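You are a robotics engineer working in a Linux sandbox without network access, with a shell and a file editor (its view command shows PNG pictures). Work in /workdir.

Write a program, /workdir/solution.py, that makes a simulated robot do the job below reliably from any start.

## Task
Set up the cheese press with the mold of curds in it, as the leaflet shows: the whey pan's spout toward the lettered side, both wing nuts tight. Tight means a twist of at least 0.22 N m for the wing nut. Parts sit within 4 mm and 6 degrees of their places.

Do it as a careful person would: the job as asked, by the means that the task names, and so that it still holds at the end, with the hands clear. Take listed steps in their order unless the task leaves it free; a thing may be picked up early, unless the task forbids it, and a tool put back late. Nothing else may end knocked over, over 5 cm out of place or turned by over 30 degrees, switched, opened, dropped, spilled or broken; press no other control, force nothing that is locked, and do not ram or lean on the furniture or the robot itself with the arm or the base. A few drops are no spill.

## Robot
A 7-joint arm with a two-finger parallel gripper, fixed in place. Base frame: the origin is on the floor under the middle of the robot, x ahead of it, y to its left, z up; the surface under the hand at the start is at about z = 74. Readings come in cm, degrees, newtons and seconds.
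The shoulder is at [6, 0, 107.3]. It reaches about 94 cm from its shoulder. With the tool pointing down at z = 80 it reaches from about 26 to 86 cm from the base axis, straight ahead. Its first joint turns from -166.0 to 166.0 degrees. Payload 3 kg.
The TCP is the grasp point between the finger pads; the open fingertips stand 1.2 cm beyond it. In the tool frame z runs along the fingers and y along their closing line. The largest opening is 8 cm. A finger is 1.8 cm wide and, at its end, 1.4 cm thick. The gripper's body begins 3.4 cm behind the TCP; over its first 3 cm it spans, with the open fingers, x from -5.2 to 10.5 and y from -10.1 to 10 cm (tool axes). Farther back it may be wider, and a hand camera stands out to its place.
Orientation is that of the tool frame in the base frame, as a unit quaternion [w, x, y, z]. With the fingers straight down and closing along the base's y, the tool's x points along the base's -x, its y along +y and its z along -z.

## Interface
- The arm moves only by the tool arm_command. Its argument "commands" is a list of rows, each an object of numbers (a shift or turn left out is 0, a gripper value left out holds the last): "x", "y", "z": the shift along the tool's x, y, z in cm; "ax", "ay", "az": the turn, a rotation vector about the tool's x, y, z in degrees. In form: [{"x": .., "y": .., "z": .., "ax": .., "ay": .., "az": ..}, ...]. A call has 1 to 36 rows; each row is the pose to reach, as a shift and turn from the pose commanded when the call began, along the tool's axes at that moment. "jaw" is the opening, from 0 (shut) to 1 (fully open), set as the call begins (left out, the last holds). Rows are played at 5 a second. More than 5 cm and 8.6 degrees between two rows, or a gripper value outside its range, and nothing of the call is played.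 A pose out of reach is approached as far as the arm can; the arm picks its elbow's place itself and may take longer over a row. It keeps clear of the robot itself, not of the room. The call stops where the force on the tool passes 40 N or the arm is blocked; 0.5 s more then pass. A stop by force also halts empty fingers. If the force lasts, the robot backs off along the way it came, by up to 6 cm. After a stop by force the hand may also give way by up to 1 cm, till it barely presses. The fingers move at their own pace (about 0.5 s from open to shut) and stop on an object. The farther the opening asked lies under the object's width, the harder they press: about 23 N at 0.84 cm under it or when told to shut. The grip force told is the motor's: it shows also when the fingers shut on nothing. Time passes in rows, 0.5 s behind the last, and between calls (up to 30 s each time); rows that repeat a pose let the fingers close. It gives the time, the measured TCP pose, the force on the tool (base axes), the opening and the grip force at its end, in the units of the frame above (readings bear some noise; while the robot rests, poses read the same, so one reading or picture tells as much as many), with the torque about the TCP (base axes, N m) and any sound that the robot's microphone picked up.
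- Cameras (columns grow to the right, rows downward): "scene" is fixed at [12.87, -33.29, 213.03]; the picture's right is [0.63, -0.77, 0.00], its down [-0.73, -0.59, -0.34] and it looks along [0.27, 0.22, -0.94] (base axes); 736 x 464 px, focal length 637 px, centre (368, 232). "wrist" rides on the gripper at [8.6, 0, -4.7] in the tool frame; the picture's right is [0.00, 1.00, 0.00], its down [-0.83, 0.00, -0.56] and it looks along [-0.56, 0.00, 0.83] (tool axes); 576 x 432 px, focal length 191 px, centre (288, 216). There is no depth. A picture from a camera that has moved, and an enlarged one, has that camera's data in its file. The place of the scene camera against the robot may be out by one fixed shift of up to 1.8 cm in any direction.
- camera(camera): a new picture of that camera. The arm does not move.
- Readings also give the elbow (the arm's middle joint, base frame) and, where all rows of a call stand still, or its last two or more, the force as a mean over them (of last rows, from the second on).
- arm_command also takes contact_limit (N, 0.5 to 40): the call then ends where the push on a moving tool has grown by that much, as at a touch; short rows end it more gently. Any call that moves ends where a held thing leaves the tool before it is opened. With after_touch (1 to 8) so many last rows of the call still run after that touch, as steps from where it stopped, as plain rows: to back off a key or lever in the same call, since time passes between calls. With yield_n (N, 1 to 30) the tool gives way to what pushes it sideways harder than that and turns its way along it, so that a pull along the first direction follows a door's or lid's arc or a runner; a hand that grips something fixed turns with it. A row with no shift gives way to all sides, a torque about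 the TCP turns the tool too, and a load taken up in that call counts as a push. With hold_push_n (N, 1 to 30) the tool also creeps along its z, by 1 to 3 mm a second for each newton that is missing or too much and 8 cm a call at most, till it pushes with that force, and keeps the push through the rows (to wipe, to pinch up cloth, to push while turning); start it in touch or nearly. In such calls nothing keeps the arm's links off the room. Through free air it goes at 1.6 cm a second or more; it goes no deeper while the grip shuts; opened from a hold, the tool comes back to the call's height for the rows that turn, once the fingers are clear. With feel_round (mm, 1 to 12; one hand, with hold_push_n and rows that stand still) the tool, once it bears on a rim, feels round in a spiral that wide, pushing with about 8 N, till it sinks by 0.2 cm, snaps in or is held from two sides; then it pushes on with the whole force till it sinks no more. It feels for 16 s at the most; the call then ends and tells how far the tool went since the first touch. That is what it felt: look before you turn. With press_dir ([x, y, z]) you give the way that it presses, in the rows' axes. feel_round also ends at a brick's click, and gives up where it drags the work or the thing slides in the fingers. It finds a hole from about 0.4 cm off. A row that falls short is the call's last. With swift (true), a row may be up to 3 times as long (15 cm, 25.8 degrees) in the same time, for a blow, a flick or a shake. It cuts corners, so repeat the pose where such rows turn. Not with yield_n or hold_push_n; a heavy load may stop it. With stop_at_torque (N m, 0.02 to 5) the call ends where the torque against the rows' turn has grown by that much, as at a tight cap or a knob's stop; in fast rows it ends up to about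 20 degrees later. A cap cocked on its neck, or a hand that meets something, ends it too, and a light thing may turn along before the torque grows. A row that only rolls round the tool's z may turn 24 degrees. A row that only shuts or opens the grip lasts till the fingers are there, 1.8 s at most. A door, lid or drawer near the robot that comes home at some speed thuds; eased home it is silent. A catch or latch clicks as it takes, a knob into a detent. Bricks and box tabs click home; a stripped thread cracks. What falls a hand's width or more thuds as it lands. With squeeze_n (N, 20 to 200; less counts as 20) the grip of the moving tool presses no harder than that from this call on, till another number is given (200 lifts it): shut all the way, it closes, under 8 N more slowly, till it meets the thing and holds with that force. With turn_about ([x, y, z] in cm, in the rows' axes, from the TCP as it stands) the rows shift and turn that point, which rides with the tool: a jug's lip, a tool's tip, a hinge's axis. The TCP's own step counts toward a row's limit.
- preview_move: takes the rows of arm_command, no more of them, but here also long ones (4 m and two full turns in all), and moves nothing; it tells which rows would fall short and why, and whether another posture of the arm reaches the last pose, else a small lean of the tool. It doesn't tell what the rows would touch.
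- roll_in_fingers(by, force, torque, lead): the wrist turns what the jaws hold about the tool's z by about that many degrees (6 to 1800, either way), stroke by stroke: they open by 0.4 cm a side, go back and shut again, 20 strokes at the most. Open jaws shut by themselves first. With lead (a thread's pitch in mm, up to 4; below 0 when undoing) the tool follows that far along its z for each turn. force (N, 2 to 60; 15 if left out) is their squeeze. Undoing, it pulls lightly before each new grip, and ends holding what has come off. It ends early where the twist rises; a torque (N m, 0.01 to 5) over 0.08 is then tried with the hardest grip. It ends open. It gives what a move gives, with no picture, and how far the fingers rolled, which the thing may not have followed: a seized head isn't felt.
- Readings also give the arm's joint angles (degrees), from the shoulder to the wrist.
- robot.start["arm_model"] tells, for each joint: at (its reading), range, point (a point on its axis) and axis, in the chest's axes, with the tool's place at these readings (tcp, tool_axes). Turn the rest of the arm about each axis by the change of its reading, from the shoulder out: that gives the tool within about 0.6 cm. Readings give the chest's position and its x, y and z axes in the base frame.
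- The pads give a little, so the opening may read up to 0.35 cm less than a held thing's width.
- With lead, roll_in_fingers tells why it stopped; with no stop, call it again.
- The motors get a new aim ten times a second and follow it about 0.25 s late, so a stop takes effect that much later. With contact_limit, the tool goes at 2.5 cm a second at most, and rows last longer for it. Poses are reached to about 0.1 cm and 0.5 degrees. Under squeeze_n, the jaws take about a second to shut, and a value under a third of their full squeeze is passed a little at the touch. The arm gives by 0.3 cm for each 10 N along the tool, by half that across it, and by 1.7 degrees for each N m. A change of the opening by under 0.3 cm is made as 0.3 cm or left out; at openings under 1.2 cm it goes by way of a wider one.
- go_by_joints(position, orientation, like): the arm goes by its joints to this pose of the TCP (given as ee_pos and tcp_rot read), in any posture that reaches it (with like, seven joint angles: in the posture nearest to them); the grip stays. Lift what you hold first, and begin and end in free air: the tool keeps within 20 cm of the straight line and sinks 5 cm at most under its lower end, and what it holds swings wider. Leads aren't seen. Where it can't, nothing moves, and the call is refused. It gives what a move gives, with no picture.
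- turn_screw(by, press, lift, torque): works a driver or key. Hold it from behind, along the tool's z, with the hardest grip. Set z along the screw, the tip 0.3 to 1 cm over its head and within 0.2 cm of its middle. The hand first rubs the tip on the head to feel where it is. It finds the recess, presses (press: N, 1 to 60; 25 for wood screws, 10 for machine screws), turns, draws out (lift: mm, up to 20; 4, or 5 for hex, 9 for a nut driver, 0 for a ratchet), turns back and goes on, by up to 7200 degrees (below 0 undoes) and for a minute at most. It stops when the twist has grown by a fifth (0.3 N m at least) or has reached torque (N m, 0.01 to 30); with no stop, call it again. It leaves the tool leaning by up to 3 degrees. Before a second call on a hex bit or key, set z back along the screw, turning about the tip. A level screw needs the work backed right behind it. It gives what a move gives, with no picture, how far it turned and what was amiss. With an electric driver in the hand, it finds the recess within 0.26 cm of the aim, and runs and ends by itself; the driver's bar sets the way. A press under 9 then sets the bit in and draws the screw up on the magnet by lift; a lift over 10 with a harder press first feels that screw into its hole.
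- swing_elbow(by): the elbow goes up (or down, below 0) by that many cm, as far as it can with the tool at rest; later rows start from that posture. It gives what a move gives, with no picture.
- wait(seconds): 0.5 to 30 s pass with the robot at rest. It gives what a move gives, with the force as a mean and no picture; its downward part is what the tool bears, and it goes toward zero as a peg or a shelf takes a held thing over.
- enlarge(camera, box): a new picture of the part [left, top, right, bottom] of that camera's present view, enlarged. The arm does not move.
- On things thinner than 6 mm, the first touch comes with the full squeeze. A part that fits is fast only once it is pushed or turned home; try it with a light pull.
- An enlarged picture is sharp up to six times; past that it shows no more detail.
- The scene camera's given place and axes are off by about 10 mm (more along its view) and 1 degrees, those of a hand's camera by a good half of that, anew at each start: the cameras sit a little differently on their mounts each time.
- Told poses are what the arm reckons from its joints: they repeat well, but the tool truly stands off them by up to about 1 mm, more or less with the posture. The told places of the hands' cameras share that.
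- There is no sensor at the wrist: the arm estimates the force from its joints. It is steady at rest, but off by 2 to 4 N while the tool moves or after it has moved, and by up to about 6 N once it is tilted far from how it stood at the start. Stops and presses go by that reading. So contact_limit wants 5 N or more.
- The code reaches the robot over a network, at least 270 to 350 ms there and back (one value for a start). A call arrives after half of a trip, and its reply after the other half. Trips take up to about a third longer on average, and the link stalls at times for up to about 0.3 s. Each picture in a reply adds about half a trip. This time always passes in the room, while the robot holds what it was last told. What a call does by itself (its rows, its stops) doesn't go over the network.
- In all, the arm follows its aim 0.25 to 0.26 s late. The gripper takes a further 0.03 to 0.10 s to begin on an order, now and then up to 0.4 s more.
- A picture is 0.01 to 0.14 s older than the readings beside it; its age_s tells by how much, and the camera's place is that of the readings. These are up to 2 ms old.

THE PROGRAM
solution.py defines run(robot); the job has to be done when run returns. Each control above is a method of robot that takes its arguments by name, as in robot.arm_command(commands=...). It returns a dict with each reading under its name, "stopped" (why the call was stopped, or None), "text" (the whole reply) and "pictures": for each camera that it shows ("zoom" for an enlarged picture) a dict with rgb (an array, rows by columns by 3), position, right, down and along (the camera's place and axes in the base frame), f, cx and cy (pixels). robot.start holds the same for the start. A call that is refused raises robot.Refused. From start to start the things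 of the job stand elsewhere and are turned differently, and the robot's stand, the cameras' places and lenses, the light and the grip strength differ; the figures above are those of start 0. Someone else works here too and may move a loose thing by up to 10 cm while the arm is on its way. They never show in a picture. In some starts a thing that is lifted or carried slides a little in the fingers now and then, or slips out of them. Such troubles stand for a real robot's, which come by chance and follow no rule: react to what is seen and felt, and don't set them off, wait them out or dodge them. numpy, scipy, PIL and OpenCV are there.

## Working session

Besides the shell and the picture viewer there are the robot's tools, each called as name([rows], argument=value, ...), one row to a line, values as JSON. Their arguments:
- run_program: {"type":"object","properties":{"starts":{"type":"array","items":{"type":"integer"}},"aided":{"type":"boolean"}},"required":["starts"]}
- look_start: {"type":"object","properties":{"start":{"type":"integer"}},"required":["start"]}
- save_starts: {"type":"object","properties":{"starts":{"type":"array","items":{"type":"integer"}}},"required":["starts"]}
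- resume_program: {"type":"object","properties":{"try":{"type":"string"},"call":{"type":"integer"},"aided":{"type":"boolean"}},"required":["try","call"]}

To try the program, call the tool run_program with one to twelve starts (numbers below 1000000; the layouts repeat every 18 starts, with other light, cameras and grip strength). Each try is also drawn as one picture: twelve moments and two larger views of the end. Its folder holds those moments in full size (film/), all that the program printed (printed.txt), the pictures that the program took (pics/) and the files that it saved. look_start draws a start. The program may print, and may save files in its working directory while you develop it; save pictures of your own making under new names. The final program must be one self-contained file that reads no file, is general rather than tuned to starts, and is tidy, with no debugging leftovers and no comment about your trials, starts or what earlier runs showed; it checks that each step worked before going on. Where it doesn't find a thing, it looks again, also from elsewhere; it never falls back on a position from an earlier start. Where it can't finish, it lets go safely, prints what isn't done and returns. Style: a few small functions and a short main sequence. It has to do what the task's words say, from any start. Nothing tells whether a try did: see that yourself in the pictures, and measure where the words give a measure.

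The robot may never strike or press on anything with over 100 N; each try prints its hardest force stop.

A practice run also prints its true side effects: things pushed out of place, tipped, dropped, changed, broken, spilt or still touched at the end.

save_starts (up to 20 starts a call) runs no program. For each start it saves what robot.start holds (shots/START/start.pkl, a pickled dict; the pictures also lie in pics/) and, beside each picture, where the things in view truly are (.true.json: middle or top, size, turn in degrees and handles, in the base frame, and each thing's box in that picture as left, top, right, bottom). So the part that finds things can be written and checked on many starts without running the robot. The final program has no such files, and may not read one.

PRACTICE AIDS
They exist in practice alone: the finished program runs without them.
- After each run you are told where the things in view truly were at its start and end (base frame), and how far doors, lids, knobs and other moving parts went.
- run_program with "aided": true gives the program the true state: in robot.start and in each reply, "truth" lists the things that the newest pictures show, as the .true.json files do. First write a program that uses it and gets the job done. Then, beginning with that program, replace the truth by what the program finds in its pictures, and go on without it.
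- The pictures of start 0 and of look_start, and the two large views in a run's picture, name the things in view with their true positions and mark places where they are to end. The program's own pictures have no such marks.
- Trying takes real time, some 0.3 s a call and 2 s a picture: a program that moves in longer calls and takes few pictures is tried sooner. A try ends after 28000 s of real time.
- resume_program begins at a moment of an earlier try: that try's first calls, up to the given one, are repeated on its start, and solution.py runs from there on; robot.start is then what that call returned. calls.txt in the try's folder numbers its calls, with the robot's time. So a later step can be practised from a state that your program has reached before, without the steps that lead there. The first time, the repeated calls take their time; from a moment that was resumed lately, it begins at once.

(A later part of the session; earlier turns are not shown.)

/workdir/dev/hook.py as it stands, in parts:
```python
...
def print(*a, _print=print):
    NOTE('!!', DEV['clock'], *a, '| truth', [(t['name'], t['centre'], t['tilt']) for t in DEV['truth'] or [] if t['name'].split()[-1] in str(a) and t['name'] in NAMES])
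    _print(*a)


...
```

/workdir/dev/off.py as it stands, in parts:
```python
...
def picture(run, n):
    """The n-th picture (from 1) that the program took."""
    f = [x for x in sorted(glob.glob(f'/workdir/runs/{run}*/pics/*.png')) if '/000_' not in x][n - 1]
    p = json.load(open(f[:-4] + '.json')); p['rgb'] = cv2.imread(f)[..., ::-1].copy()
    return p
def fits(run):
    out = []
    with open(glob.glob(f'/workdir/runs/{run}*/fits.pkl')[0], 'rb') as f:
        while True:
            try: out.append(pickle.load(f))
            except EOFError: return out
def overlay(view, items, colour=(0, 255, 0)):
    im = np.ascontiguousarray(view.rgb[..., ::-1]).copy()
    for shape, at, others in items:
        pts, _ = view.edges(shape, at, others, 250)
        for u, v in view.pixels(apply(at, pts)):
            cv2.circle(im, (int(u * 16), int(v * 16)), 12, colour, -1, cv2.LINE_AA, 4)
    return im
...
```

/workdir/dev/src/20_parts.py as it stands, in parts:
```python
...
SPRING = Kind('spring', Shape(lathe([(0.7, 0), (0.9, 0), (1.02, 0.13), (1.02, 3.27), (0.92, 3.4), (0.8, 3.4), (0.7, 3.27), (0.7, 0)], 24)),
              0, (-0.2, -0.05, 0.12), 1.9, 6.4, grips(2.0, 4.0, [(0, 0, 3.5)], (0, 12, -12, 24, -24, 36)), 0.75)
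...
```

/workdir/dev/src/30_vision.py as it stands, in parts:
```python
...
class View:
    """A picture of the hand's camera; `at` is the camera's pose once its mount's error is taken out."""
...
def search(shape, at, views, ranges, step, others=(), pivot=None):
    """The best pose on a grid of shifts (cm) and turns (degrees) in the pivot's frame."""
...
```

```bash
cd /workdir; cat dev/hook.py dev/build.py dev/main0.py dev/main8.py dev/rep.py dev/short.py dev/off.py
```

```text
# ================================================================ development only
import pickle, time, base64, traceback
np.set_printoptions(precision=2, suppress=True, linewidth=200)
DEV = dict(all={}, calls=0, pics=0, truth=None, robot=None, job=None, clock=0)
NAMES = {'cheese press': PRESS, 'whey pan': PAN, 'cheese mold': MOLD, 'follower disc': FOLLOWER, 'pusher block': PUSHER,
         'pressure bar': PRESSURE_BAR, 'press spring': SPRING, 'top bar': TOP_BAR, 'wing nut': NUT}


def NOTE(*a):
    with open('log.txt', 'a') as f:
        f.write(' '.join(str(round(float(v), 2) if isinstance(v, (float, np.floating)) else v) for v in a) + '\n')


def true_pose(t):
    at = pose(*t['centre'][:2], t['foot_top_z'][0], rz=t['yaw'])
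    return at @ pose(0, {'cheese press': -0.25, 'whey pan': 1.65}.get(t['name'], 0))


class Spy:
    def __init__(self, robot):
        self._r, self.start, self.Refused = robot, robot.start, robot.Refused
        DEV['truth'] = robot.start.get('truth')

    def __getattr__(self, name):
        def call(**k):
            try:
                r = getattr(self._r, name)(**k)
            except self._r.Refused as e:
                NOTE('   REFUSED', name, e)
                raise
            DEV['calls'] += 1
            if r.get('truth'):
                DEV['truth'] = r['truth']
                DEV['all'].update({(t['name'], *np.round(t['centre'][:2])): t for t in r['truth']})
            if r.get('pictures'):
                DEV['pics'] += 1
                for p in r['pictures'].values():
                    p['n'] = DEV['pics']
            if 'ee_pos' in r:
                DEV['clock'], DEV['width'] = r['clock'], r['grip_width']
                o = {a: (round(b, 2) if isinstance(b, float) else b) for a, b in k.items() if a not in ('commands', 'position', 'orientation', 'like')}
                d = np.array(list(k['commands'][-1].values())) if 'commands' in k else ''
                NOTE(f"   #{DEV['calls']} {r['clock']:.0f}s", name[:3], len(k.get('commands', [])), d, o or '', '->', np.array(r['ee_pos']), 'F', np.array(r['contact_force']).round(1),
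                     'M', np.array(r['moment']), 'w', r['grip_width'], r['finger_force'], np.round(r['joint angles']).astype(int) if name == 'go_by_joints' or len(k.get('commands', [])) > 7 else round(r['joint angles'][6]),
                     (r['stopped'] or '').replace('the force on the tool changed by as much as was asked', 'TOUCH')[:60], [l for l in r['text'].split('\n') if ':' not in l[:45] or 'sound' in l or 'heard' in l] or '')
            return r
        return call


_view_init = View.__init__
def _vi(self, picture, mount, opening):
    _view_init(self, picture, mount, opening)
    self.n = picture.get('n', 0)
View.__init__ = _vi


def overlay(view, items, name):
    im = np.ascontiguousarray(view.rgb[..., ::-1]).copy()
    for shape, at, others in items:
        pts, _ = view.edges(shape, at, others, 250)
        for u, v in view.pixels(apply(at, pts)):
            cv2.circle(im, (int(u * 16), int(v * 16)), 12, (0, 255, 0), -1, cv2.LINE_AA, 4)
    cv2.imwrite(name, im)


_fit = fit
def fit(shape, at, views, spread=LEVEL, reach=0.3, others=(), pivot=None, mount=None):
    now, q = _fit(shape, at, views, spread, reach, others, pivot, mount)
    if DEV.get('quiet'):
        return now, q
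    name = next((n for n, k in NAMES.items() if k.shape is shape or (k in TOPPLED and TOPPLED[k].shape is shape)), 'other')
    ts = [t for t in DEV['truth'] or [] if t['name'] == name]
    err = ''
    if ts:
        t = min(ts, key=lambda t: np.linalg.norm(true_pose(t)[:3, 3] - now[:3, 3]))
        err = ('err', now[:3, 3] - true_pose(t)[:3, 3], round(wrap(heading(now[:2, 0]) - t['yaw'], NAMES[name].period or 1e-9), 1), 'true tilt', t['tilt'])
    p = at if pivot is None else pivot
    NOTE(f' fit p{views[-1].n}', name, 'q', q, 'at', now[:3, 3], 'tilt', np.degrees(np.arccos(min(1, now[2, 2]))), 'moved', unpose(inv(p) @ now @ inv(at) @ p), *err,
         *(('mount', unpose(mount)) if mount is not None else ()))
    DEV['ov'] = DEV.get('ov', 0) + 1
    with open('fits.pkl', 'ab') as f:
        pickle.dump(dict(name=name, at=now, n=views[-1].n, width=DEV.get('width', 8), mount=inv(views[-1].told) @ views[-1].at, spread=spread, pivot=p, q=q), f)
    if DEV.get('overlays', q < 0.55): overlay(views[-1], [(shape, now, others)], f"ov{views[-1].n:03d}_{DEV['ov']:03d}_{name.split()[-1]}.jpg")
    return now, q


_sinit = Survey.__init__
def _si(self, views, known):
    DEV['sv'] = DEV.get('sv', 0) + 1
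    pickle.dump(dict(views=[dict(jpg=cv2.imencode('.png', v.rgb)[1], told=v.told, at=v.at, f=v.f, centre=v.centre) for v in views], width=DEV.get('width', 8),
                     known=[(t.kind.name, t.at) for t in known], truth=list(DEV['all'].values())), open(f"sv{DEV['sv']}.pkl", 'wb'))
    NOTE(' SURVEY', DEV['sv'])
    _sinit(self, views, known)
Survey.__init__ = _si
_find = Survey.find
def find(self, kind, least=0.45, toppled=False):
    DEV['quiet'] = True
    thing = _find(self, kind, least, toppled)
    DEV['quiet'] = False
    ts = [true_pose(t) for t in DEV['truth'] or [] if NAMES.get(t['name']) is kind]
    NOTE(' FIND', kind.name, 'LYING' if thing and thing.kind is not kind else '', *((thing.at[:2, 3], round(heading(thing.at[:2, 0])), 'err', min([np.linalg.norm(t[:2, 3] - thing.at[:2, 3]) for t in ts] + [99.0])) if thing else ('NONE',)))
    return thing
Survey.find = find


def print(*a, _print=print):
    NOTE('!!', DEV['clock'], *a, '| truth', [(t['name'], t['centre'], t['tilt']) for t in DEV['truth'] or [] if t['name'].split()[-1] in str(a) and t['name'] in NAMES])
    _print(*a)


def logged(name):
    inner = getattr(Job, name)
    def outer(self, *a):
        NOTE('>', name, *[f'{x.thing.kind.name} g{x.thing.kind.grips.index(x.grip)} {x.grip.use} cost {x.cost:.1f} sw {x.pick.swivel}' if isinstance(x, Plan) else x.name if isinstance(x, Kind) else '' for x in a])
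        r = inner(self, *a)
        if name in ('find_parts', 'put', 'start_nut', 'run_down'):
            checkpoint(self, name + str(sum(t.seated for t in self.things)))
        return r
    setattr(Job, name, outer)
for _n in 'find_parts run_down reach rake park put start_nut recover seek tighten turn_nut withdraw'.split():
    if hasattr(Job, _n): logged(_n)


def checkpoint(job, tag):
    state = dict(mount=job.arm.mount, bias=job.arm.bias, scenery=job.scenery.astype(np.float16), top=np.packbits(job.top), things=[(t.kind.name + '*' * (t.kind in TOPPLED.values()), t.at, t.seated) for t in job.things],
                 held=job.things.index(job.held) if job.held else None, hold=job.hold, calls=DEV['calls'], at=job.arm.at, opening=job.opening,
                 start={k: v for k, v in job.arm.robot.start.items() if k in ('arm_model', 'chest position')}, f=job.arm.lens['f'])
    pickle.dump(state, open(f'cp_{tag}.pkl', 'wb'))
    NOTE('== checkpoint', tag, 'call', DEV['calls'], 'clock', DEV['clock'], 'real', round(time.time() - DEV['t0']))


def restore(robot, blob):
    s = pickle.loads(base64.b64decode(blob))
    reading = robot.wait(seconds=0.5)
    robot.start = {**reading, **s['start'], 'pictures': robot.camera(camera='wrist')['pictures']}
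    job = Job(robot)
    job.arm.mount[:], job.arm.bias, job.scenery, job.hold = s['mount'], s['bias'], s['scenery'].astype(float), s['hold']
    job.top, job.opening = np.unpackbits(s['top'])[:AWAY.size].reshape(AWAY.shape) > 0, s['opening']
    kinds = {k.name: k for k in [*NAMES.values(), LEAFLET]}
    kinds.update({k.name + '*': k for k in TOPPLED.values()})
    job.things = [Thing(kinds[n], at, seated) for n, at, seated in s['things']]
    job.press = next(t for t in job.things if t.kind is PRESS)
    job.held = None if s['held'] is None else job.things[s['held']]
    return job


_run = run
def run(robot):
    DEV['t0'] = time.time()
    robot = Spy(robot)
    try:
        main(robot)
    except Exception:
        NOTE('!! CRASH', traceback.format_exc())
        print('CRASH', traceback.format_exc()[-120:])
    pickle.dump(DEV['truth'], open('truth_end.pkl', 'wb'))


def carry_on(job, steps=STEPS, tighten=True):
    try:
        for step in steps:
            job.insist(job.install, f'the {step[0].name} is not in its place', step)
        if tighten:
            job.insist(job.tighten, 'the wing nuts are not tight')
        print('DONE')
    except Trouble as trouble:
        print(f'Not done: {trouble}.')
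    job.withdraw()
"""build.py [main.py [checkpoint.pkl]] : solution.py from the sources, with the development hook if a main is given."""
import sys, glob, base64
text = ''.join(open(f).read() for f in sorted(glob.glob('/workdir/dev/src/*.py')))
if len(sys.argv) > 1:
    text += open('/workdir/dev/hook.py').read()
    if len(sys.argv) > 2:
        text += '\nBLOB = %r\n' % base64.b64encode(open(sys.argv[2], 'rb').read())
    text += '\n' + open(sys.argv[1]).read()
else:
    text = ''.join(l for l in text.splitlines(True) if 'NOTE(' not in l)
open('/workdir/solution.py', 'w').write(text)
compile(text, 'solution.py', 'exec')
print(text.count('\n'), 'lines')
main = _run
def main(robot):
    job = restore(robot, BLOB)
    carry_on(job)
"""rep.py run-prefix : short report of each try's log."""
import sys, glob, re
for d in sorted(glob.glob(f'/workdir/runs/{sys.argv[1]}*')):
    try: L = open(d + '/log.txt').read().split('\n')
    except FileNotFoundError: print(d, 'no log'); continue
    n = int(d.split('start')[1])
    print('==', d.split('/')[-1], 'layout', n % 18, 'real', [l.split()[-1] for l in L if 'checkpoint' in l][-1:])
    print('   seats', ' '.join(l.split()[-1] for l in L if l.startswith('seat')), '| twists', ' '.join('%s@%s' % tuple(l.split()[1:]) for l in L if l.startswith('twist') and float(l.split()[1]) > 0.17),
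          '| strokes', sum(l.startswith('twist') for l in L), '| parks', sum(l.startswith('> park') for l in L), 'rakes', sum(l.startswith('> rake') for l in L),
          '| seeks', [l[7:].strip() for l in L if l.startswith('> seek')])
    for l in L:
        if l.startswith('!!') and 'both wing' not in l: print('  ', l.replace('; the commanded pose is now the measured one', '').replace('| truth []', '')[:190])
        if 'FIND' in l and ('LYING' in l or ('err' in l and 'leaflet' not in l and float(l.split()[-1]) > 1)): print('  ', l[:120])
        if re.search(r'crack|thud|REFUSED', l): print('   SOUND', l[:12], l[-90:])
import sys, re
for l in sys.stdin:
    l = re.sub(r'\s+', ' ', l.strip()).replace('[ ', '[').replace(' ]', ']').replace('. ', ' ').replace('-0 ', '0 ').replace('; the commanded pose is now the measured one', '')
    l = l.replace("{'stop_at_torque': 0.3}", 'ST').replace("'contact_limit': ", 'CL').replace('the torque grew by the amount asked', 'TORQUE').replace('[0 0 0 0 0 0.] ', '').replace(' tilt 0.0', '')
    print(l[:int(sys.argv[1]) if len(sys.argv) > 1 else 170])
"""Offline access to the sources."""
import glob, pickle, json, os, sys
exec(''.join(open(f).read() for f in sorted(glob.glob('/workdir/dev/src/*.py'))))
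def NOTE(*a): pass
np.set_printoptions(precision=2, suppress=True, linewidth=200)
NAMES = {'cheese press': PRESS, 'whey pan': PAN, 'cheese mold': MOLD, 'follower disc': FOLLOWER, 'pusher block': PUSHER,
         'pressure bar': PRESSURE_BAR, 'press spring': SPRING, 'top bar': TOP_BAR, 'wing nut': NUT}
KINDS = {k.name: k for k in NAMES.values()}
def true_pose(t):
    at = pose(*t['centre'][:2], t['foot_top_z'][0], rz=t['yaw'])
    return at @ pose(0, {'cheese press': -0.25, 'whey pan': 1.65}.get(t['name'], 0))
def load_job(path):
    s = pickle.load(open(path, 'rb'))
    job = Job.__new__(Job)
    job.chain = Chain(s['start']); job.scenery = s['scenery']; job.held = None; job.hold = s['hold']
    job.things = [Thing(KINDS[n], at, seated) for n, at, seated in s['things']]
    job.press = next(t for t in job.things if t.kind is PRESS)
    return job, s
def picture(run, n):
    """The n-th picture (from 1) that the program took."""
    f = [x for x in sorted(glob.glob(f'/workdir/runs/{run}*/pics/*.png')) if '/000_' not in x][n - 1]
    p = json.load(open(f[:-4] + '.json')); p['rgb'] = cv2.imread(f)[..., ::-1].copy()
    return p
def fits(run):
    out = []
    with open(glob.glob(f'/workdir/runs/{run}*/fits.pkl')[0], 'rb') as f:
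        while True:
            try: out.append(pickle.load(f))
            except EOFError: return out
def overlay(view, items, colour=(0, 255, 0)):
    im = np.ascontiguousarray(view.rgb[..., ::-1]).copy()
    for shape, at, others in items:
        pts, _ = view.edges(shape, at, others, 250)
        for u, v in view.pixels(apply(at, pts)):
            cv2.circle(im, (int(u * 16), int(v * 16)), 12, colour, -1, cv2.LINE_AA, 4)
    return im
def survey(path):
    data, truth = pickle.load(open(path, 'rb'))
    uniq = []
    for t in truth:
        if not any(u['name'] == t['name'] and np.linalg.norm(np.subtract(u['centre'], t['centre'])) < 1 for u in uniq): uniq.append(t)
    return [View(p, np.eye(4), 8.0) for p in data], uniq
KINDS['leaflet'] = LEAFLET
KINDS.update({k.name + '*': k for k in TOPPLED.values()})
def saved(path):
    """A survey saved by the hook: views, known things, truth."""
    s = pickle.load(open(path, 'rb')); views = []
    for v in s['views']:
        p = dict(rgb=cv2.imdecode(v['jpg'], 1), f=v['f'], cx=v['centre'][0] + .5, cy=v['centre'][1] + .5, position=v['told'][:3, 3],
                 right=v['told'][:3, 0], down=v['told'][:3, 1], along=v['told'][:3, 2])
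        views.append(View(p, inv(v['told']) @ v['at'], s['width']))
    return views, [Thing(KINDS[n], at) for n, at in s['known']], s['truth']
def load_job(path):
    s = pickle.load(open(path, 'rb'))
    job = Job.__new__(Job)
    job.chain = Chain(s['start']); job.scenery = s['scenery'].astype(float); job.held = None; job.hold = s['hold']
    job.top = np.unpackbits(s['top'])[:AWAY.size].reshape(AWAY.shape) > 0
    job.things = [Thing(KINDS[n], at, seated) for n, at, seated in s['things']]
    job.press = next(t for t in job.things if t.kind is PRESS); job.tried = collections.Counter(); job.last_seen = {}; job.refuted = []
    return job, s
def plot_job(job, path, extra=()):
    im = np.dstack([job.top * 80] * 3).astype(np.uint8); im = cv2.resize(im, None, fx=2, fy=2)
    for pts, c in [(job.scenery, (0, 0, 255))] + [(apply(t.at, t.kind.shape.cloud), (0, 255, 0)) for t in job.things] + [(p, (255, 255, 0)) for p in extra]:
        ij = ((pts[:, :2] - CHART[0, 0]) / CELL * 2).astype(int); ij = ij[(ij >= 0).all(1) & (ij < im.shape[1::-1]).all(1)]; im[ij[:, 1], ij[:, 0]] = c
    cv2.imwrite(path, im[::-1])
```

```bash
cd /workdir; ls runs/025_start38 | head -50; grep -n "checkpoint" runs/025_start38/log.txt; awk '/#41[0-9] /,/#44[0-9] /' runs/025_start38/log.txt | head -60 | python3 dev/short.py 200
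```

```text
calls.txt
cp_find_parts0.pkl
cp_put1.pkl
cp_put2.pkl
cp_put3.pkl
cp_put4.pkl
cp_put5.pkl
cp_put6.pkl
cp_put7.pkl
cp_put8.pkl
cp_run_down9.pkl
cp_start_nut9.pkl
film
film.png
fits.pkl
log.txt
ov047_018_mold.jpg
ov066_033_disc.jpg
ov066_034_disc.jpg
ov067_035_disc.jpg
ov101_079_spring.jpg
ov114_096_bar.jpg
ov162_137_nut.jpg
ov366_138_nut.jpg
pics
printed.txt
solution.py
sv1.pkl
sv10.pkl
sv11.pkl
sv12.pkl
sv13.pkl
sv14.pkl
sv15.pkl
sv16.pkl
sv17.pkl
sv18.pkl
sv19.pkl
sv2.pkl
sv20.pkl
sv21.pkl
sv22.pkl
sv23.pkl
sv24.pkl
sv25.pkl
sv26.pkl
sv27.pkl
sv28.pkl
sv29.pkl
sv3.pkl
39:== checkpoint find_parts0 call 55 clock 79.2 real 275
71:== checkpoint put1 call 80 clock 170.0 real 337
118:== checkpoint put2 call 121 clock 250.8 real 412
151:== checkpoint put3 call 147 clock 306.7 real 459
184:== checkpoint put4 call 173 clock 362.4 real 502
218:== checkpoint put5 call 201 clock 419.2 real 549
250:== checkpoint put6 call 226 clock 468.0 real 590
285:== checkpoint put7 call 254 clock 521.0 real 641
355:== checkpoint put8 call 310 clock 662.3 real 760
389:== checkpoint start_nut9 call 338 clock 724.6 real 819
463:== checkpoint run_down9 call 392 clock 848.9 real 938
#410 911s arm 2 {'jaw': 0.3} -> [10.29 58.75 76.27] F [0.1 -0.8 1.6] M [0.12 0.09 0.05] w 2.42 0.0 -28
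> recover
#411 913s arm 2 {'jaw': 0.3} -> [10.29 58.75 76.27] F [0.1 -0.8 1.6] M [0.13 0.09 0.07] w 2.42 0.2 -28
#412 915s arm 10 [13.68 -0.11 -23.97 0 0 0.] -> [10.25 58.77 103.9] F [0.1 -2.1 2.] M [0.33 0.16 0.02] w 2.42 0.1 [94 22 -2 92 -19 89 -38]
> reach wing nut g0 seat cost 0.2 sw 0
#413 921s arm 25 [1.44 0 0.99 -23.24 -23.24 86.92] -> [11.51 57.49 103.67] F [0.3 -1.2 1.9] M [0.23 0.11 -0.1] w 2.42 0.0 [91 7 -6 115 1 58 39]
#414 923s arm 2 {'jaw': 0.85} -> [11.51 57.49 103.65] F [0.3 -1.1 1.9] M [0.2 0.1 -0.09] w 6.79 0.1 39
fit p145 wing nut q 0.94 at [11.57 57.64 74.] moved [0.03 0.01 0 0 0 1.17] err [0.17 0.14 0.] 0.0 true tilt 0
#416 934s arm 36 [0.07 0.15 21.75 -0.22 0.18 1.2] {CL12} -> [11.3 57.59 82.02] F [0.2 -0.5 2.] M [0.12 0.05 -0.07] w 6.79 0.1 [91 28 -6 121 6 31 37]
fit p146 wing nut q 0.89 at [11.57 57.63 74.] moved [0.01 -0.01 0 0 0 0.1] err [0.17 0.13 0.] 0.1 true tilt 0
#418 937s arm 8 [-0.09 -0.13 3.59 0.13 0.01 -0.13] {CL12} -> [11.49 57.52 78.33] F [-0.3 -1.3 3.] M [0.24 -0.08 0.04] w 6.79 0.0 [92 33 -6 120 8 28 35]
#419 939s arm 6 [0 0 2.5 0 0 0.] {CL8} -> [11.45 57.56 75.89] F [0 -0.2 3.6] M [0.1 0.1 0.03] w 6.79 0.0 35
#420 941s arm 2 {'jaw': 0.0, 'squeeze_n': 20} -> [11.44 57.55 75.86] F [-0.3 -0.1 3.] M [0.09 0.05 0.] w 4.69 17.3 35
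#421 942s arm 3 [0 0 -3 0 0 -0.] -> [11.48 57.5 78.82] F [-0.3 -0.8 1.5] M [0.12 0.03 -0.07] w 4.69 17.3 35
fit p147 wing nut q 0.9 at [11.56 57.61 76.96] tilt 0.3 moved [0.01 -0.02 0.04 0 0.3 -0.05] err [0.06 0.11 -0.04] 0.2 true tilt 0
fit p147 wing nut q 0.9 at [11.58 57.61 76.95] tilt 0.65 moved [-0.17 -0.02 0.06 0.01 4.15 -0.05] err [0.08 0.11 -0.05] 0.2 true tilt 0
#423 946s arm 10 [0 0.05 -26.04 0 0 -0.] -> [11.5 57.61 104.91] F [-0.3 -0.2 1.] M [0.16 0.08 -0.05] w 4.69 16.9 [91 6 -6 114 1 60 40]
#424 948s arm 14 [-18.86 -28.12 -0.06 0.12 -0.01 11.47] -> [16.95 57.8 104.87] F [-0.8 0.3 2.3] M [0.02 -0.07 -0.1] w 1.85 0.1 [87 8 -8 112 2 60 36] stopped in row 4: the held thing left the tool; the
!! 947.9 Again: the arm did not arrive (stopped in row 4: the held thing left the tool) | truth []
> recover
#425 949s arm 2 {'jaw': 0.0} -> [16.95 57.76 104.88] F [-0.6 0 2.9] M [0 0.05 -0.1] w 0.0 0.7 36
#426 951s arm 2 {'jaw': 0.85} -> [16.96 57.76 104.88] F [-0.6 0 2.9] M [-0.03 0.04 -0.1] w 6.79 0.2 36
> seek wing nut
#427 954s arm 9 [4.84 -3.61 -7.05 0.15 -0.18 -37.11] -> [15.82 51.88 111.98] F [0.2 -0.1 1.6] M [0.11 0.11 -0.19] w 6.79 0.0 [86 -5 -6 118 -1 68 0]
SURVEY 4
FIND wing nut NONE
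#435 962s arm 8 [14.94 -2.14 -10.06 -0.1 0.32 3.32] -> [15.15 36.78 121.97] F [0.1 -0.5 2.] M [0.01 0.03 -0.09] w 6.79 0.1 [84 -32 -6 128 -3 84 3]
SURVEY 5
FIND wing nut LYING [-0.07 70.92] 41 err 0.13
> reach wing nut g0 stand cost 6.8 sw 0
#443 976s arm 36 [-29.56 22.92 18.17 -35.13 -10.91 -141.5] -> [0.07 71.02 103.8] F [-1.3 -1.3 3.9] M [0.39 -0.21 -0.13] w 6.79 0.0 [88 53 0 41 20 105 -131]
```

```bash
cd /workdir; for d in runs/02[2-5]*; do echo $d; grep -E "thud" $d/log.txt | python3 dev/short.py 220; done; grep -h "true tilt" runs/02[2-5]*/log.txt | awk '{t=$NF; if (t>3) print}' | python3 dev/short.py 200 | head -40
```

```text
runs/022_start28
runs/022_start29
runs/022_start30
#194 321s arm 2 {'jaw': 0.78} -> [45.52 64.4 90.42] F [0.6 -0.8 -0.5] M [-0.16 0.21 0.13] w 6.15 0.0 64 ['heard: thud']
runs/022_start31
#182 298s arm 2 {'jaw': 0.78} -> [35.88 20.42 90.32] F [-0.2 -0.9 -0.4] M [0.33 -0.04 0.04] w 6.16 0.0 2 ['heard: thud']
runs/022_start32
#211 353s arm 28 [24.19 12.84 7.9 -33.52 -0.15 103.15] -> [52.48 29.12 104.51] F [0.4 -0.4 0.6] M [0.08 -0.03 0.] w 0.0 21.8 [34 7 2 112 -14 71 -44] stopped in row 7: the held thing left the tool; the commande ['heard: t
#242 404s arm 2 {'jaw': 0.78} -> [75.44 21.3 90.37] F [1.5 0.3 0.6] M [-0.02 -0.09 -0.04] w 6.18 0.1 42 ['heard: thud']
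runs/022_start33
#175 294s arm 2 {'jaw': 0.78} -> [24.8 33.83 90.41] F [-1.4 1.6 -0.3] M [-0.19 -0.31 0.19] w 6.16 0.0 -35 ['heard: thud']
runs/022_start34
runs/022_start35
#259 441s arm 10 [0.08 0.05 -26.03 0 0 0.] -> [38.49 -25.78 104.99] F [-0.1 -1.1 1.2] M [0.1 0.06 -0.06] w 0.0 23.9 [-37 -22 -1 144 -1 57 -33] stopped in row 10: the held thing left the tool; the command ['heard: thud']
runs/023_start29
runs/024_start29
runs/025_start36
runs/025_start38
#424 948s arm 14 [-18.86 -28.12 -0.06 0.12 -0.01 11.47] -> [16.95 57.8 104.87] F [-0.8 0.3 2.3] M [0.02 -0.07 -0.1] w 1.85 0.1 [87 8 -8 112 2 60 36] stopped in row 4: the held thing left the tool; the commande ['heard: t
runs/025_start40
runs/025_start41
runs/025_start44
#248 520s arm 13 [21.54 17.72 6.96 1.18 0.04 -3.76] -> [43.65 41.73 104.58] F [-0.5 0.2 -1.3] M [0.03 -0.19 0.] w 0.0 16.6 [45 5 8 116 -20 62 -73] stopped in row 7: the held thing left the tool; the commande ['heard: thu
#380 819s arm 10 [12.94 0 -22.53 0 0 0.] -> [59.16 21.58 96.07] F [0.1 0.1 -1.4] M [0.09 -0.07 -0.02] w 0.0 16.4 [11 22 5 104 22 74 41] stopped in row 7: the held thing left the tool; the commande ['heard: thud']
runs/025_start48
runs/025_start49
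runs/025_start50
runs/025_start51
runs/025_start52
fit p15 cheese press q 0.92 at [59.17 1.6 74.] moved [0 0 0 0 0 0.01] err [0.01 -0.16 0.] 0.2 true tilt 0 mount [0.44 0.09 0.33 0.21 0.17 0.2]
fit p15 cheese press q 0.92 at [59.17 1.61 74.] moved err [0.01 -0.16 0.] 0.2 true tilt 0 mount [0.44 0.09 0.33 0.21 0.17 0.2]
fit p138 wing nut q 0.86 at [37.06 45.44 102.91] tilt 2.57 moved [0.02 0.02 0.09 2.37 -0.3 -0.99] err [-0.24 0.14 0.11] 0.6 true tilt 4
fit p138 wing nut q 0.9 at [37.08 45.43 102.91] tilt 3.23 moved [-0.01 0.02 -0.05 3.09 3.29 -1.58] err [-0.22 0.13 0.11] 1.2 true tilt 4
fit p142 wing nut q 0.95 at [37.02 45.45 99.13] tilt 6.05 moved [0 0 0.01 1.34 0.09 -0.38] err [-0.28 0.25 0.23] 1.0 true tilt 6
fit p142 wing nut q 0.93 at [37.02 45.46 99.12] tilt 6.14 moved [-0.01 0 0.02 1.44 0.25 -0.43] err [-0.28 0.26 0.22] 1.0 true tilt 6
fit p15 cheese press q 0.91 at [46.92 1.11 74.] moved [-0.24 0.15 0 0 0 -0.04] err [-0.03 0.13 0.] 0.0 true tilt 0 mount [0.45 0.18 0.43 0.19 -0.41 -0.1]
fit p15 cheese press q 0.56 at [44.95 3.84 74.] moved [0 -0.01 0 0 0 0.05] err [-0.1 -0.07 0.] 179.8 true tilt 0 mount [-0.61 0.19 -0.75 0.09 0.24 -0.4]
fit p26 wing nut q 0.93 at [37.06 45.37 99.19] tilt 5.08 moved [-0.06 -0.01 -0.04 -0.58 0.08 0.03] err [-0.14 0.07 0.29] -0.1 true tilt 5
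fit p26 wing nut q 0.94 at [37.05 45.35 99.18] tilt 5.17 moved [0.07 -0.02 -0.03 -0.69 0.3 -0.13] err [-0.15 0.05 0.28] 0.1 true tilt 5
fit p15 cheese press q 0.57 at [50.94 43.31 74.] moved [0 0 0 0 0 0.01] err [0.15 0.15 0.] -179.8 true tilt 0 mount [0.53 -0.51 -0.51 -0.07 -0.23 0.1]
fit p162 wing nut q 0.22 at [-1.51 71.27 74.] moved [-0.01 -0.08 0 0 0 0.68] err [-1.41 0.47 0.] 82.6 true tilt 180
fit p366 wing nut q 0.33 at [0.06 70.92 74.] moved [0 0.03 0 0 0 0.16] err [0.16 0.12 0.] 7.6 true tilt 180
fit p136 wing nut q 0.92 at [30.87 51.77 102.91] tilt 2.35 moved [0.05 0.01 0.1 -2.29 0.35 1.21] err [0.07 -0.03 0.21] -1.2 true tilt 4
fit p136 wing nut q 0.93 at [30.86 51.78 102.9] tilt 2.69 moved [0.03 0 -0.04 -2.6 0.79 1.44] err [0.06 -0.02 0.2] -1.4 true tilt 4
fit p140 wing nut q 0.91 at [31.05 51.56 99.1] tilt 5.24 moved [-0.03 -0.01 0.01 -0.37 0.1 -0.3] err [0.25 -0.04 0.3] -1.1 true tilt 6
fit p140 wing nut q 0.93 at [31.06 51.56 99.09] tilt 5.52 moved [-0.04 -0.02 0.01 -0.65 0.41 -0.68] err [0.26 -0.04 0.29] -0.8 true tilt 6
fit p15 cheese press q 0.91 at [34.69 46.01 74.] moved [-0.03 -0.19 0 0 0 -0.29] err [0.07 0.14 0.] 0.2 true tilt 0 mount [-0.29 0.21 -0.39 -0.52 0.38 -0.1]
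fit p15 cheese press q 0.91 at [34.69 46.01 74.] moved err [0.07 0.14 0.] 0.2 true tilt 0 mount [-0.28 0.21 -0.39 -0.52 0.37 -0.1]
fit p43 whey pan q 0.47 at [45.8 6.28 79.69] tilt 0.72 moved [-0.02 0.02 0.03 -0.12 -0.59 0.21] err [-0.13 -0.08 0.59] -0.1 true tilt 4
fit p43 whey pan q 0.68 at [45.89 6.28 79.54] tilt 3.71 moved [-0.01 0.01 0 -0.26 -0.78 0.46] err [-0.03 -0.08 0.44] -0.3 true tilt 4
fit p98 press spring q 0.8 at [36.38 7.3 98.83] tilt 0.17 moved [0.07 -0.07 -0.15 0.12 -0.09 -0.08] err [-0.02 0 0.53] -0.0 true tilt 16
fit p98 press spring q 0.8 at [36.51 7.5 98.94] tilt 6.24 moved [0.25 -0.07 -0.21 -0.53 0.68 -1.24] err [0.11 0.2 0.64] 0.0 true tilt 16
fit p100 press spring q 0.82 at [36.32 7.26 98.78] tilt 0.49 moved [0.06 -0.01 -0.03 -0.15 -0.05 -0.05] err [-0.08 -0.04 0.48] -0.0 true tilt 15
fit p100 press spring q 0.8 at [36.49 7.48 98.86] tilt 6.93 moved [0.03 0.01 -0.07 -0.75 0.54 -1.03] err [0.09 0.18 0.56] -0.0 true tilt 15
fit p102 press spring q 0.81 at [36.25 7.22 98.78] tilt 0.21 moved [0.11 -0.01 -0.03 -0.02 0.12 -0.06] err [-0.05 -0.08 0.58] 0.0 true tilt 15
fit p102 press spring q 0.84 at [36.44 7.48 98.8] tilt 6.32 moved [0.02 0.01 -0.04 -0.81 0.74 -1.53] err [0.14 0.18 0.6] -0.0 true tilt 15
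fit p104 press spring q 0.83 at [36.28 7.29 98.73] tilt 0.31 moved [0.05 0 -0.03 -0.29 0.27 -0.16] err [-0.12 -0.11 0.63] 0.0 true tilt 15
fit p104 press spring q 0.86 at [36.24 7.25 98.92] tilt 1.88 moved [0.44 0 -0.29 -0.04 -1.64 -0.07] err [-0.16 -0.15 0.82] -0.0 true tilt 15
fit p106 press spring q 0.85 at [36.34 7.3 98.77]6 moved [0.03 0 -0.02 0.05 -0.14 0.03] err [-0.16 -0.1 0.67] -0.0 true tilt 15
fit p106 press spring q 0.68 at [36.48 7.41 99.37] tilt 12.56 moved [0.31 -0.02 -0.19 0.01 1.26 -0.32] err [-0.02 0.01 1.27] 0.0 true tilt 15
fit p108 press spring q 0.84 at [36.33 7.26 98.64] tilt 0.74 moved [0.02 0 -0.02 0.25 -0.66 0.16] err [-0.07 -0.04 0.64] -0.0 true tilt 14
fit p108 press spring q 0.68 at [36.51 7.36 99.35] tilt 14.85 moved [0.38 -0.02 -0.27 0.44 -0.84 0.8] err [0.11 0.06 1.35] 0.0 true tilt 14
fit p130 wing nut q 0.91 at [55.23 5.2 102.9] tilt 3.16 moved [-0.01 -0.01 0.11 2.99 -0.13 -1.13] err [-0.17 -0.1 0.2] 1.2 true tilt 5
fit p130 wing nut q 0.92 at [55.3 5.17 102.84] tilt 3.46 moved [0.22 -0.01 -0.11 3.22 -3.42 -1.91] err [-0.1 -0.13 0.14] 1.9 true tilt 5
fit p134 wing nut q 0.91 at [55.35 5.51 99.09] tilt 7.14 moved [-0.03 0.01 0.04 0.95 0.06 0.08] err [-0.05 0.11 0.29] 1.4 true tilt 8
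fit p134 wing nut q 0.91 at [55.34 5.52 99.08] tilt 7.41 moved [0.1 0.01 -0.1 1.21 0.22 0.45] err [-0.06 0.12 0.28] 1.1 true tilt 8
```

```bash
cd /workdir; grep -n "p9[4-9] \|p10[0-9] \|^seat\|^> " runs/025_start50/log.txt | sed -n '/p9[4-9] /,$p' | head -40 | python3 dev/short.py 190; python3 - <<'E'
exec(open('dev/off.py').read())
F=fits('025_start50')
ims=[]
for f in F:
    if f['name']=='press spring' and f['n'] in (95,96,97,98):
        v=View(picture('025_start50',f['n']),f['mount'],f['width'])
        ims.append(overlay(v,[(SPRING.shape,f['at'],())]))
        print(f['n'],f['q'])
ims=ims[:6]
while len(ims)%2: ims.append(0*ims[0])
cv2.imwrite('dev/a.png',np.vstack([np.hstack(ims[i:i+2]) for i in range(0,len(ims),2)]))
E
```

```text
251: fit p94 press spring q 0.56 at [40.85 -9.76 76.9] tilt 0.36 moved [-0.08 -0.02 0.09 0.15 0.32 0.06] err [-0.05 0.04 -0.1] 0.0 true tilt 0
252: fit p94 press spring q 0.69 at [41.13 -9.42 77.11] tilt 14.46 moved [0.07 0 -0.06 -0.15 -0.46 -0.06] err [0.23 0.38 0.11] -0.0 true tilt 0
255: fit p95 press spring q 0.76 at [36.87 7.72 103.26] tilt 15.71 moved [-0.05 -0.05 -0.03 0.19 -1.24 -0.] err [0.27 0.32 0.16] -0.0 true tilt 1
256: fit p95 press spring q 0.76 at [37.25 8.14 103.09] tilt 21.11 moved [-0.04 0.01 -0.01 -0.31 0.37 -0.05] err [0.65 0.74 -0.01] -0.0 true tilt 1
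257: fit p96 cheese press q 0.89 at [45.81 6.3 74.] moved [0 -0.01 0 0 0 0.09] err [-0.12 -0.05 0.] 0.0 true tilt 0
258:> put
260: fit p97 cheese press q 0.91 at [45.78 6.3 74.] moved [0.03 0 0 0 0 0.15] err [-0.15 -0.05 0.] 0.2 true tilt 0
261: fit p98 press spring q 0.8 at [36.38 7.3 98.83] tilt 0.17 moved [0.07 -0.07 -0.15 0.12 -0.09 -0.08] err [-0.02 0 0.53] -0.0 true tilt 16
262: fit p98 press spring q 0.8 at [36.51 7.5 98.94] tilt 6.24 moved [0.25 -0.07 -0.21 -0.53 0.68 -1.24] err [0.11 0.2 0.64] 0.0 true tilt 16
265:seat spring 6.62
268: fit p99 cheese press q 0.88 at [45.79 6.3 74.] moved [-0.01 0 0 0 0 -0.04] err [-0.14 -0.05 0.] 0.1 true tilt 0
269: fit p100 press spring q 0.82 at [36.32 7.26 98.78] tilt 0.49 moved [0.06 -0.01 -0.03 -0.15 -0.05 -0.05] err [-0.08 -0.04 0.48] -0.0 true tilt 15
270: fit p100 press spring q 0.8 at [36.49 7.48 98.86] tilt 6.93 moved [0.03 0.01 -0.07 -0.75 0.54 -1.03] err [0.09 0.18 0.56] -0.0 true tilt 15
273:seat spring 6.63
276: fit p101 cheese press q 0.84 at [45.81 6.31 74.] moved [-0.02 -0.01 0 0 0 -0.04] err [-0.12 -0.04 0.] 0.1 true tilt 0
277: fit p102 press spring q 0.81 at [36.25 7.22 98.78] tilt 0.21 moved [0.11 -0.01 -0.03 -0.02 0.12 -0.06] err [-0.05 -0.08 0.58] 0.0 true tilt 15
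278: fit p102 press spring q 0.84 at [36.44 7.48 98.8] tilt 6.32 moved [0.02 0.01 -0.04 -0.81 0.74 -1.53] err [0.14 0.18 0.6] -0.0 true tilt 15
281:seat spring 6.72
284: fit p103 cheese press q 0.87 at [45.82 6.3 74.] moved [-0.01 0.01 0 0 0 0.03] err [-0.11 -0.05 0.] 0.1 true tilt 0
285: fit p104 press spring q 0.83 at [36.28 7.29 98.73] tilt 0.31 moved [0.05 0 -0.03 -0.29 0.27 -0.16] err [-0.12 -0.11 0.63] 0.0 true tilt 15
286: fit p104 press spring q 0.86 at [36.24 7.25 98.92] tilt 1.88 moved [0.44 0 -0.29 -0.04 -1.64 -0.07] err [-0.16 -0.15 0.82] -0.0 true tilt 15
289:seat spring 4.23
292: fit p105 cheese press q 0.88 at [45.79 6.32 74.] moved [0.03 -0.02 0 0 0 -0.02] err [-0.14 -0.03 0.] 0.1 true tilt 0
293: fit p106 press spring q 0.85 at [36.34 7.3 98.77]6 moved [0.03 0 -0.02 0.05 -0.14 0.03] err [-0.16 -0.1 0.67] -0.0 true tilt 15
294: fit p106 press spring q 0.68 at [36.48 7.41 99.37] tilt 12.56 moved [0.31 -0.02 -0.19 0.01 1.26 -0.32] err [-0.02 0.01 1.27] 0.0 true tilt 15
297:seat spring 4.48
300: fit p107 cheese press q 0.86 at [45.82 6.32 74.] moved [-0.03 0 0 0 0 0.01] err [-0.11 -0.03 0.] 0.1 true tilt 0
301: fit p108 press spring q 0.84 at [36.33 7.26 98.64] tilt 0.74 moved [0.02 0 -0.02 0.25 -0.66 0.16] err [-0.07 -0.04 0.64] -0.0 true tilt 14
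302: fit p108 press spring q 0.68 at [36.51 7.36 99.35] tilt 14.85 moved [0.38 -0.02 -0.27 0.44 -0.84 0.8] err [0.11 0.06 1.35] 0.0 true tilt 14
305:seat spring 6.75
308:> recover
310:> park
319:> reach spring g1 seat cost 0.3 sw 0
323: fit p109 press spring q 0.42 at [39.37 -31.78 74.] moved [-0.03 0.08 0 0 0 0.] err [-0.13 0.12 0.] 0.0 true tilt 0
338:> put
345:seat spring -0.3
351:> reach top bar g0 seat cost 0.1 sw 0
369:> put
376:seat top bar -0.05
382:> reach wing nut g0 seat cost 0.9 sw 0
95 0.76325923204422
95 0.756177544593811
98 0.7963507175445557
98 0.8046870231628418
```

View /workdir/dev/a.png

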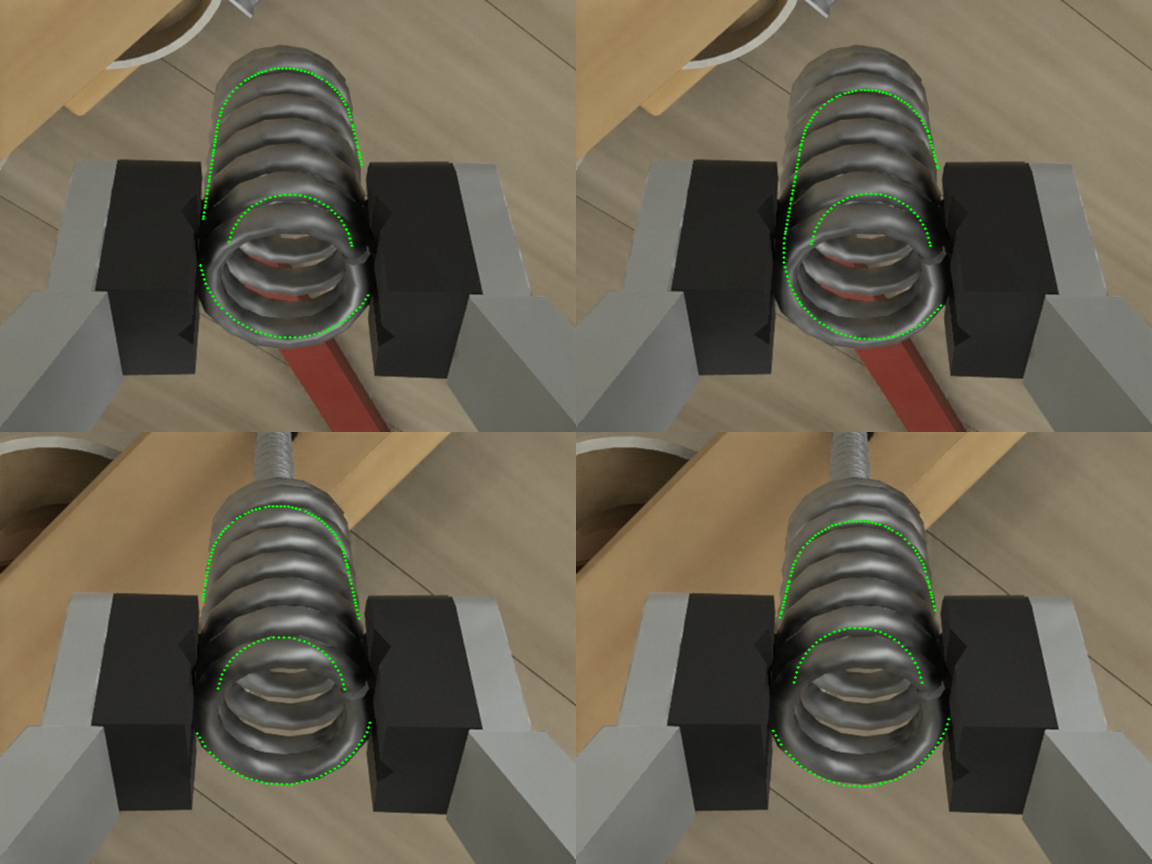

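```bash
cd /workdir; cat > dev/t9.py <<'E'
import glob,re,sys
import numpy as np
for d in sorted(glob.glob('/workdir/runs/%s*'%sys.argv[1])):
    try: L=[l for l in open(d+'/log.txt') if l.startswith(' fit') and 'cheese press' not in l]
    except: continue
    for a,b in zip(L,L[1:]):
        if a.split()[1]==b.split()[1] and a.split(' q ')[0]==b.split(' q ')[0] and 'true tilt' in a:
            def g(l):
                q=float(re.search(r' q (\S+)',l)[1]); t=float(re.search(r'\] tilt (\S+)',l)[1]); e=re.search(r'err \[(.*?)\]',l)[1]
                return q,t,np.array(e.split(),float),l.split()[-1]
            (q1,t1,e1,tt),(q2,t2,e2,_)=g(a),g(b)
            if q2>q1+0.06 or np.linalg.norm(e1[:2])>0.35 or abs(e1[2])>0.3:
                print(d[-11:],a.split(' q ')[0][5:],'ACC' if q2>q1+0.06 else '   ',q1,t1,e1,'|',q2,t2,e2,'true tilt',tt)
E
python3 dev/t9.py 02
```

```text
021_start27 p79 pressure bar ACC 0.77 1.32 [0.04 0.31 0.64] | 0.95 0.8 [0.11 0.17 0.21] true tilt 1
022_start29 p50 whey pan     0.64 1.23 [-0.35  0.12  0.15] | 0.65 1.32 [-0.35  0.12  0.16] true tilt 1
022_start29 p53 whey pan     0.76 0.22 [-0.35  0.16  0.13] | 0.74 0.23 [-0.35  0.17  0.13] true tilt 0
022_start29 p91 pressure bar ACC 0.69 1.01 [-0.29  0.15  0.39] | 0.83 0.67 [-0.29  0.1   0.12] true tilt 1
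022_start29 p94 pressure bar     0.83 0.44 [-0.3  0.2  0.1] | 0.83 0.46 [-0.3  0.2  0.1] true tilt 0
022_start29 p99 press spring     0.94 0.44 [-0.34  0.16  0.03] | 0.7 20.73 [0.08 1.09 0.09] true tilt 1
022_start29 p114 top bar     0.99 0.04 [-0.35  0.18 -0.02] | 0.99 0.03 [-0.36  0.19 -0.03] true tilt 0
022_start29 p115 top bar     0.98 0.53 [-0.28  0.21 -0.01] | 0.98 0.75 [-0.28  0.21 -0.01] true tilt 0
022_start29 p123 wing nut     0.87 0.35 [-0.31  0.18 -0.05] | 0.9 0.88 [-0.3   0.18 -0.06] true tilt 1
022_start29 p137 wing nut     0.92 0.28 [-0.31  0.18  0.01] | 0.93 0.46 [-0.3   0.19 -0.01] true tilt 0
022_start29 p142 wing nut     0.95 6.05 [-0.28  0.25  0.23] | 0.93 6.14 [-0.28  0.26  0.22] true tilt 6
022_start31 p40 whey pan ACC 0.65 0.9 [-0.03  0.19  0.12] | 0.75 0.79 [-0.02  0.13  0.09] true tilt 1
024_start29 p21 wing nut     0.89 0.2 [-0.3   0.23 -0.03] | 0.95 0.66 [-0.28  0.25 -0.06] true tilt 0
024_start29 p22 wing nut     0.89 2.05 [-0.31  0.24  0.06] | 0.9 2.02 [-0.25  0.29  0.01] true tilt 3
025_start38 p67 follower disc ACC 0.5 0.96 [0.07 0.07 0.11] | 0.59 0.15 [0.11 0.12 0.01] true tilt 0
025_start40 p40 whey pan ACC 0.69 0.66 [0.08 0.03 0.1 ] | 0.76 0.58 [ 0.07 -0.01  0.11] true tilt 1
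025_start40 p86 press spring ACC 0.85 0.38 [0.07 0.04 0.08] | 0.94 0.97 [ 0.09  0.12 -0.01] true tilt 0
025_start41 p86 pusher block ACC 0.47 0.13 [ 0.09 -0.    0.42] | 0.94 0.13 [ 0.09 -0.01  0.05] true tilt 0
025_start50 p43 whey pan ACC 0.47 0.72 [-0.13 -0.08  0.59] | 0.68 3.71 [-0.03 -0.08  0.44] true tilt 4
025_start50 p94 press spring ACC 0.56 0.36 [-0.05  0.04 -0.1 ] | 0.69 14.46 [0.23 0.38 0.11] true tilt 0
025_start50 p95 press spring     0.76 15.71 [0.27 0.32 0.16] | 0.76 21.11 [ 0.65  0.74 -0.01] true tilt 1
025_start50 p98 press spring     0.8 0.17 [-0.02  0.    0.53] | 0.8 6.24 [0.11 0.2  0.64] true tilt 16
025_start50 p100 press spring     0.82 0.49 [-0.08 -0.04  0.48] | 0.8 6.93 [0.09 0.18 0.56] true tilt 15
025_start50 p102 press spring     0.81 0.21 [-0.05 -0.08  0.58] | 0.84 6.32 [0.14 0.18 0.6 ] true tilt 15
025_start50 p104 press spring     0.83 0.31 [-0.12 -0.11  0.63] | 0.86 1.88 [-0.16 -0.15  0.82] true tilt 15
025_start50 p106 press spring     0.85 0.06 [-0.16 -0.1   0.67] | 0.68 12.56 [-0.02  0.01  1.27] true tilt 15
025_start50 p108 press spring     0.84 0.74 [-0.07 -0.04  0.64] | 0.68 14.85 [0.11 0.06 1.35] true tilt 14
025_start50 p121 top bar ACC 0.74 1.39 [-0.06 -0.01  0.41] | 0.95 1.03 [-0.13 -0.07 -0.06] true tilt 1
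025_start52 p100 press spring ACC 0.68 1.37 [-0.06  0.21 -0.06] | 0.93 1.64 [-0.18  0.06  0.13] true tilt 0
```

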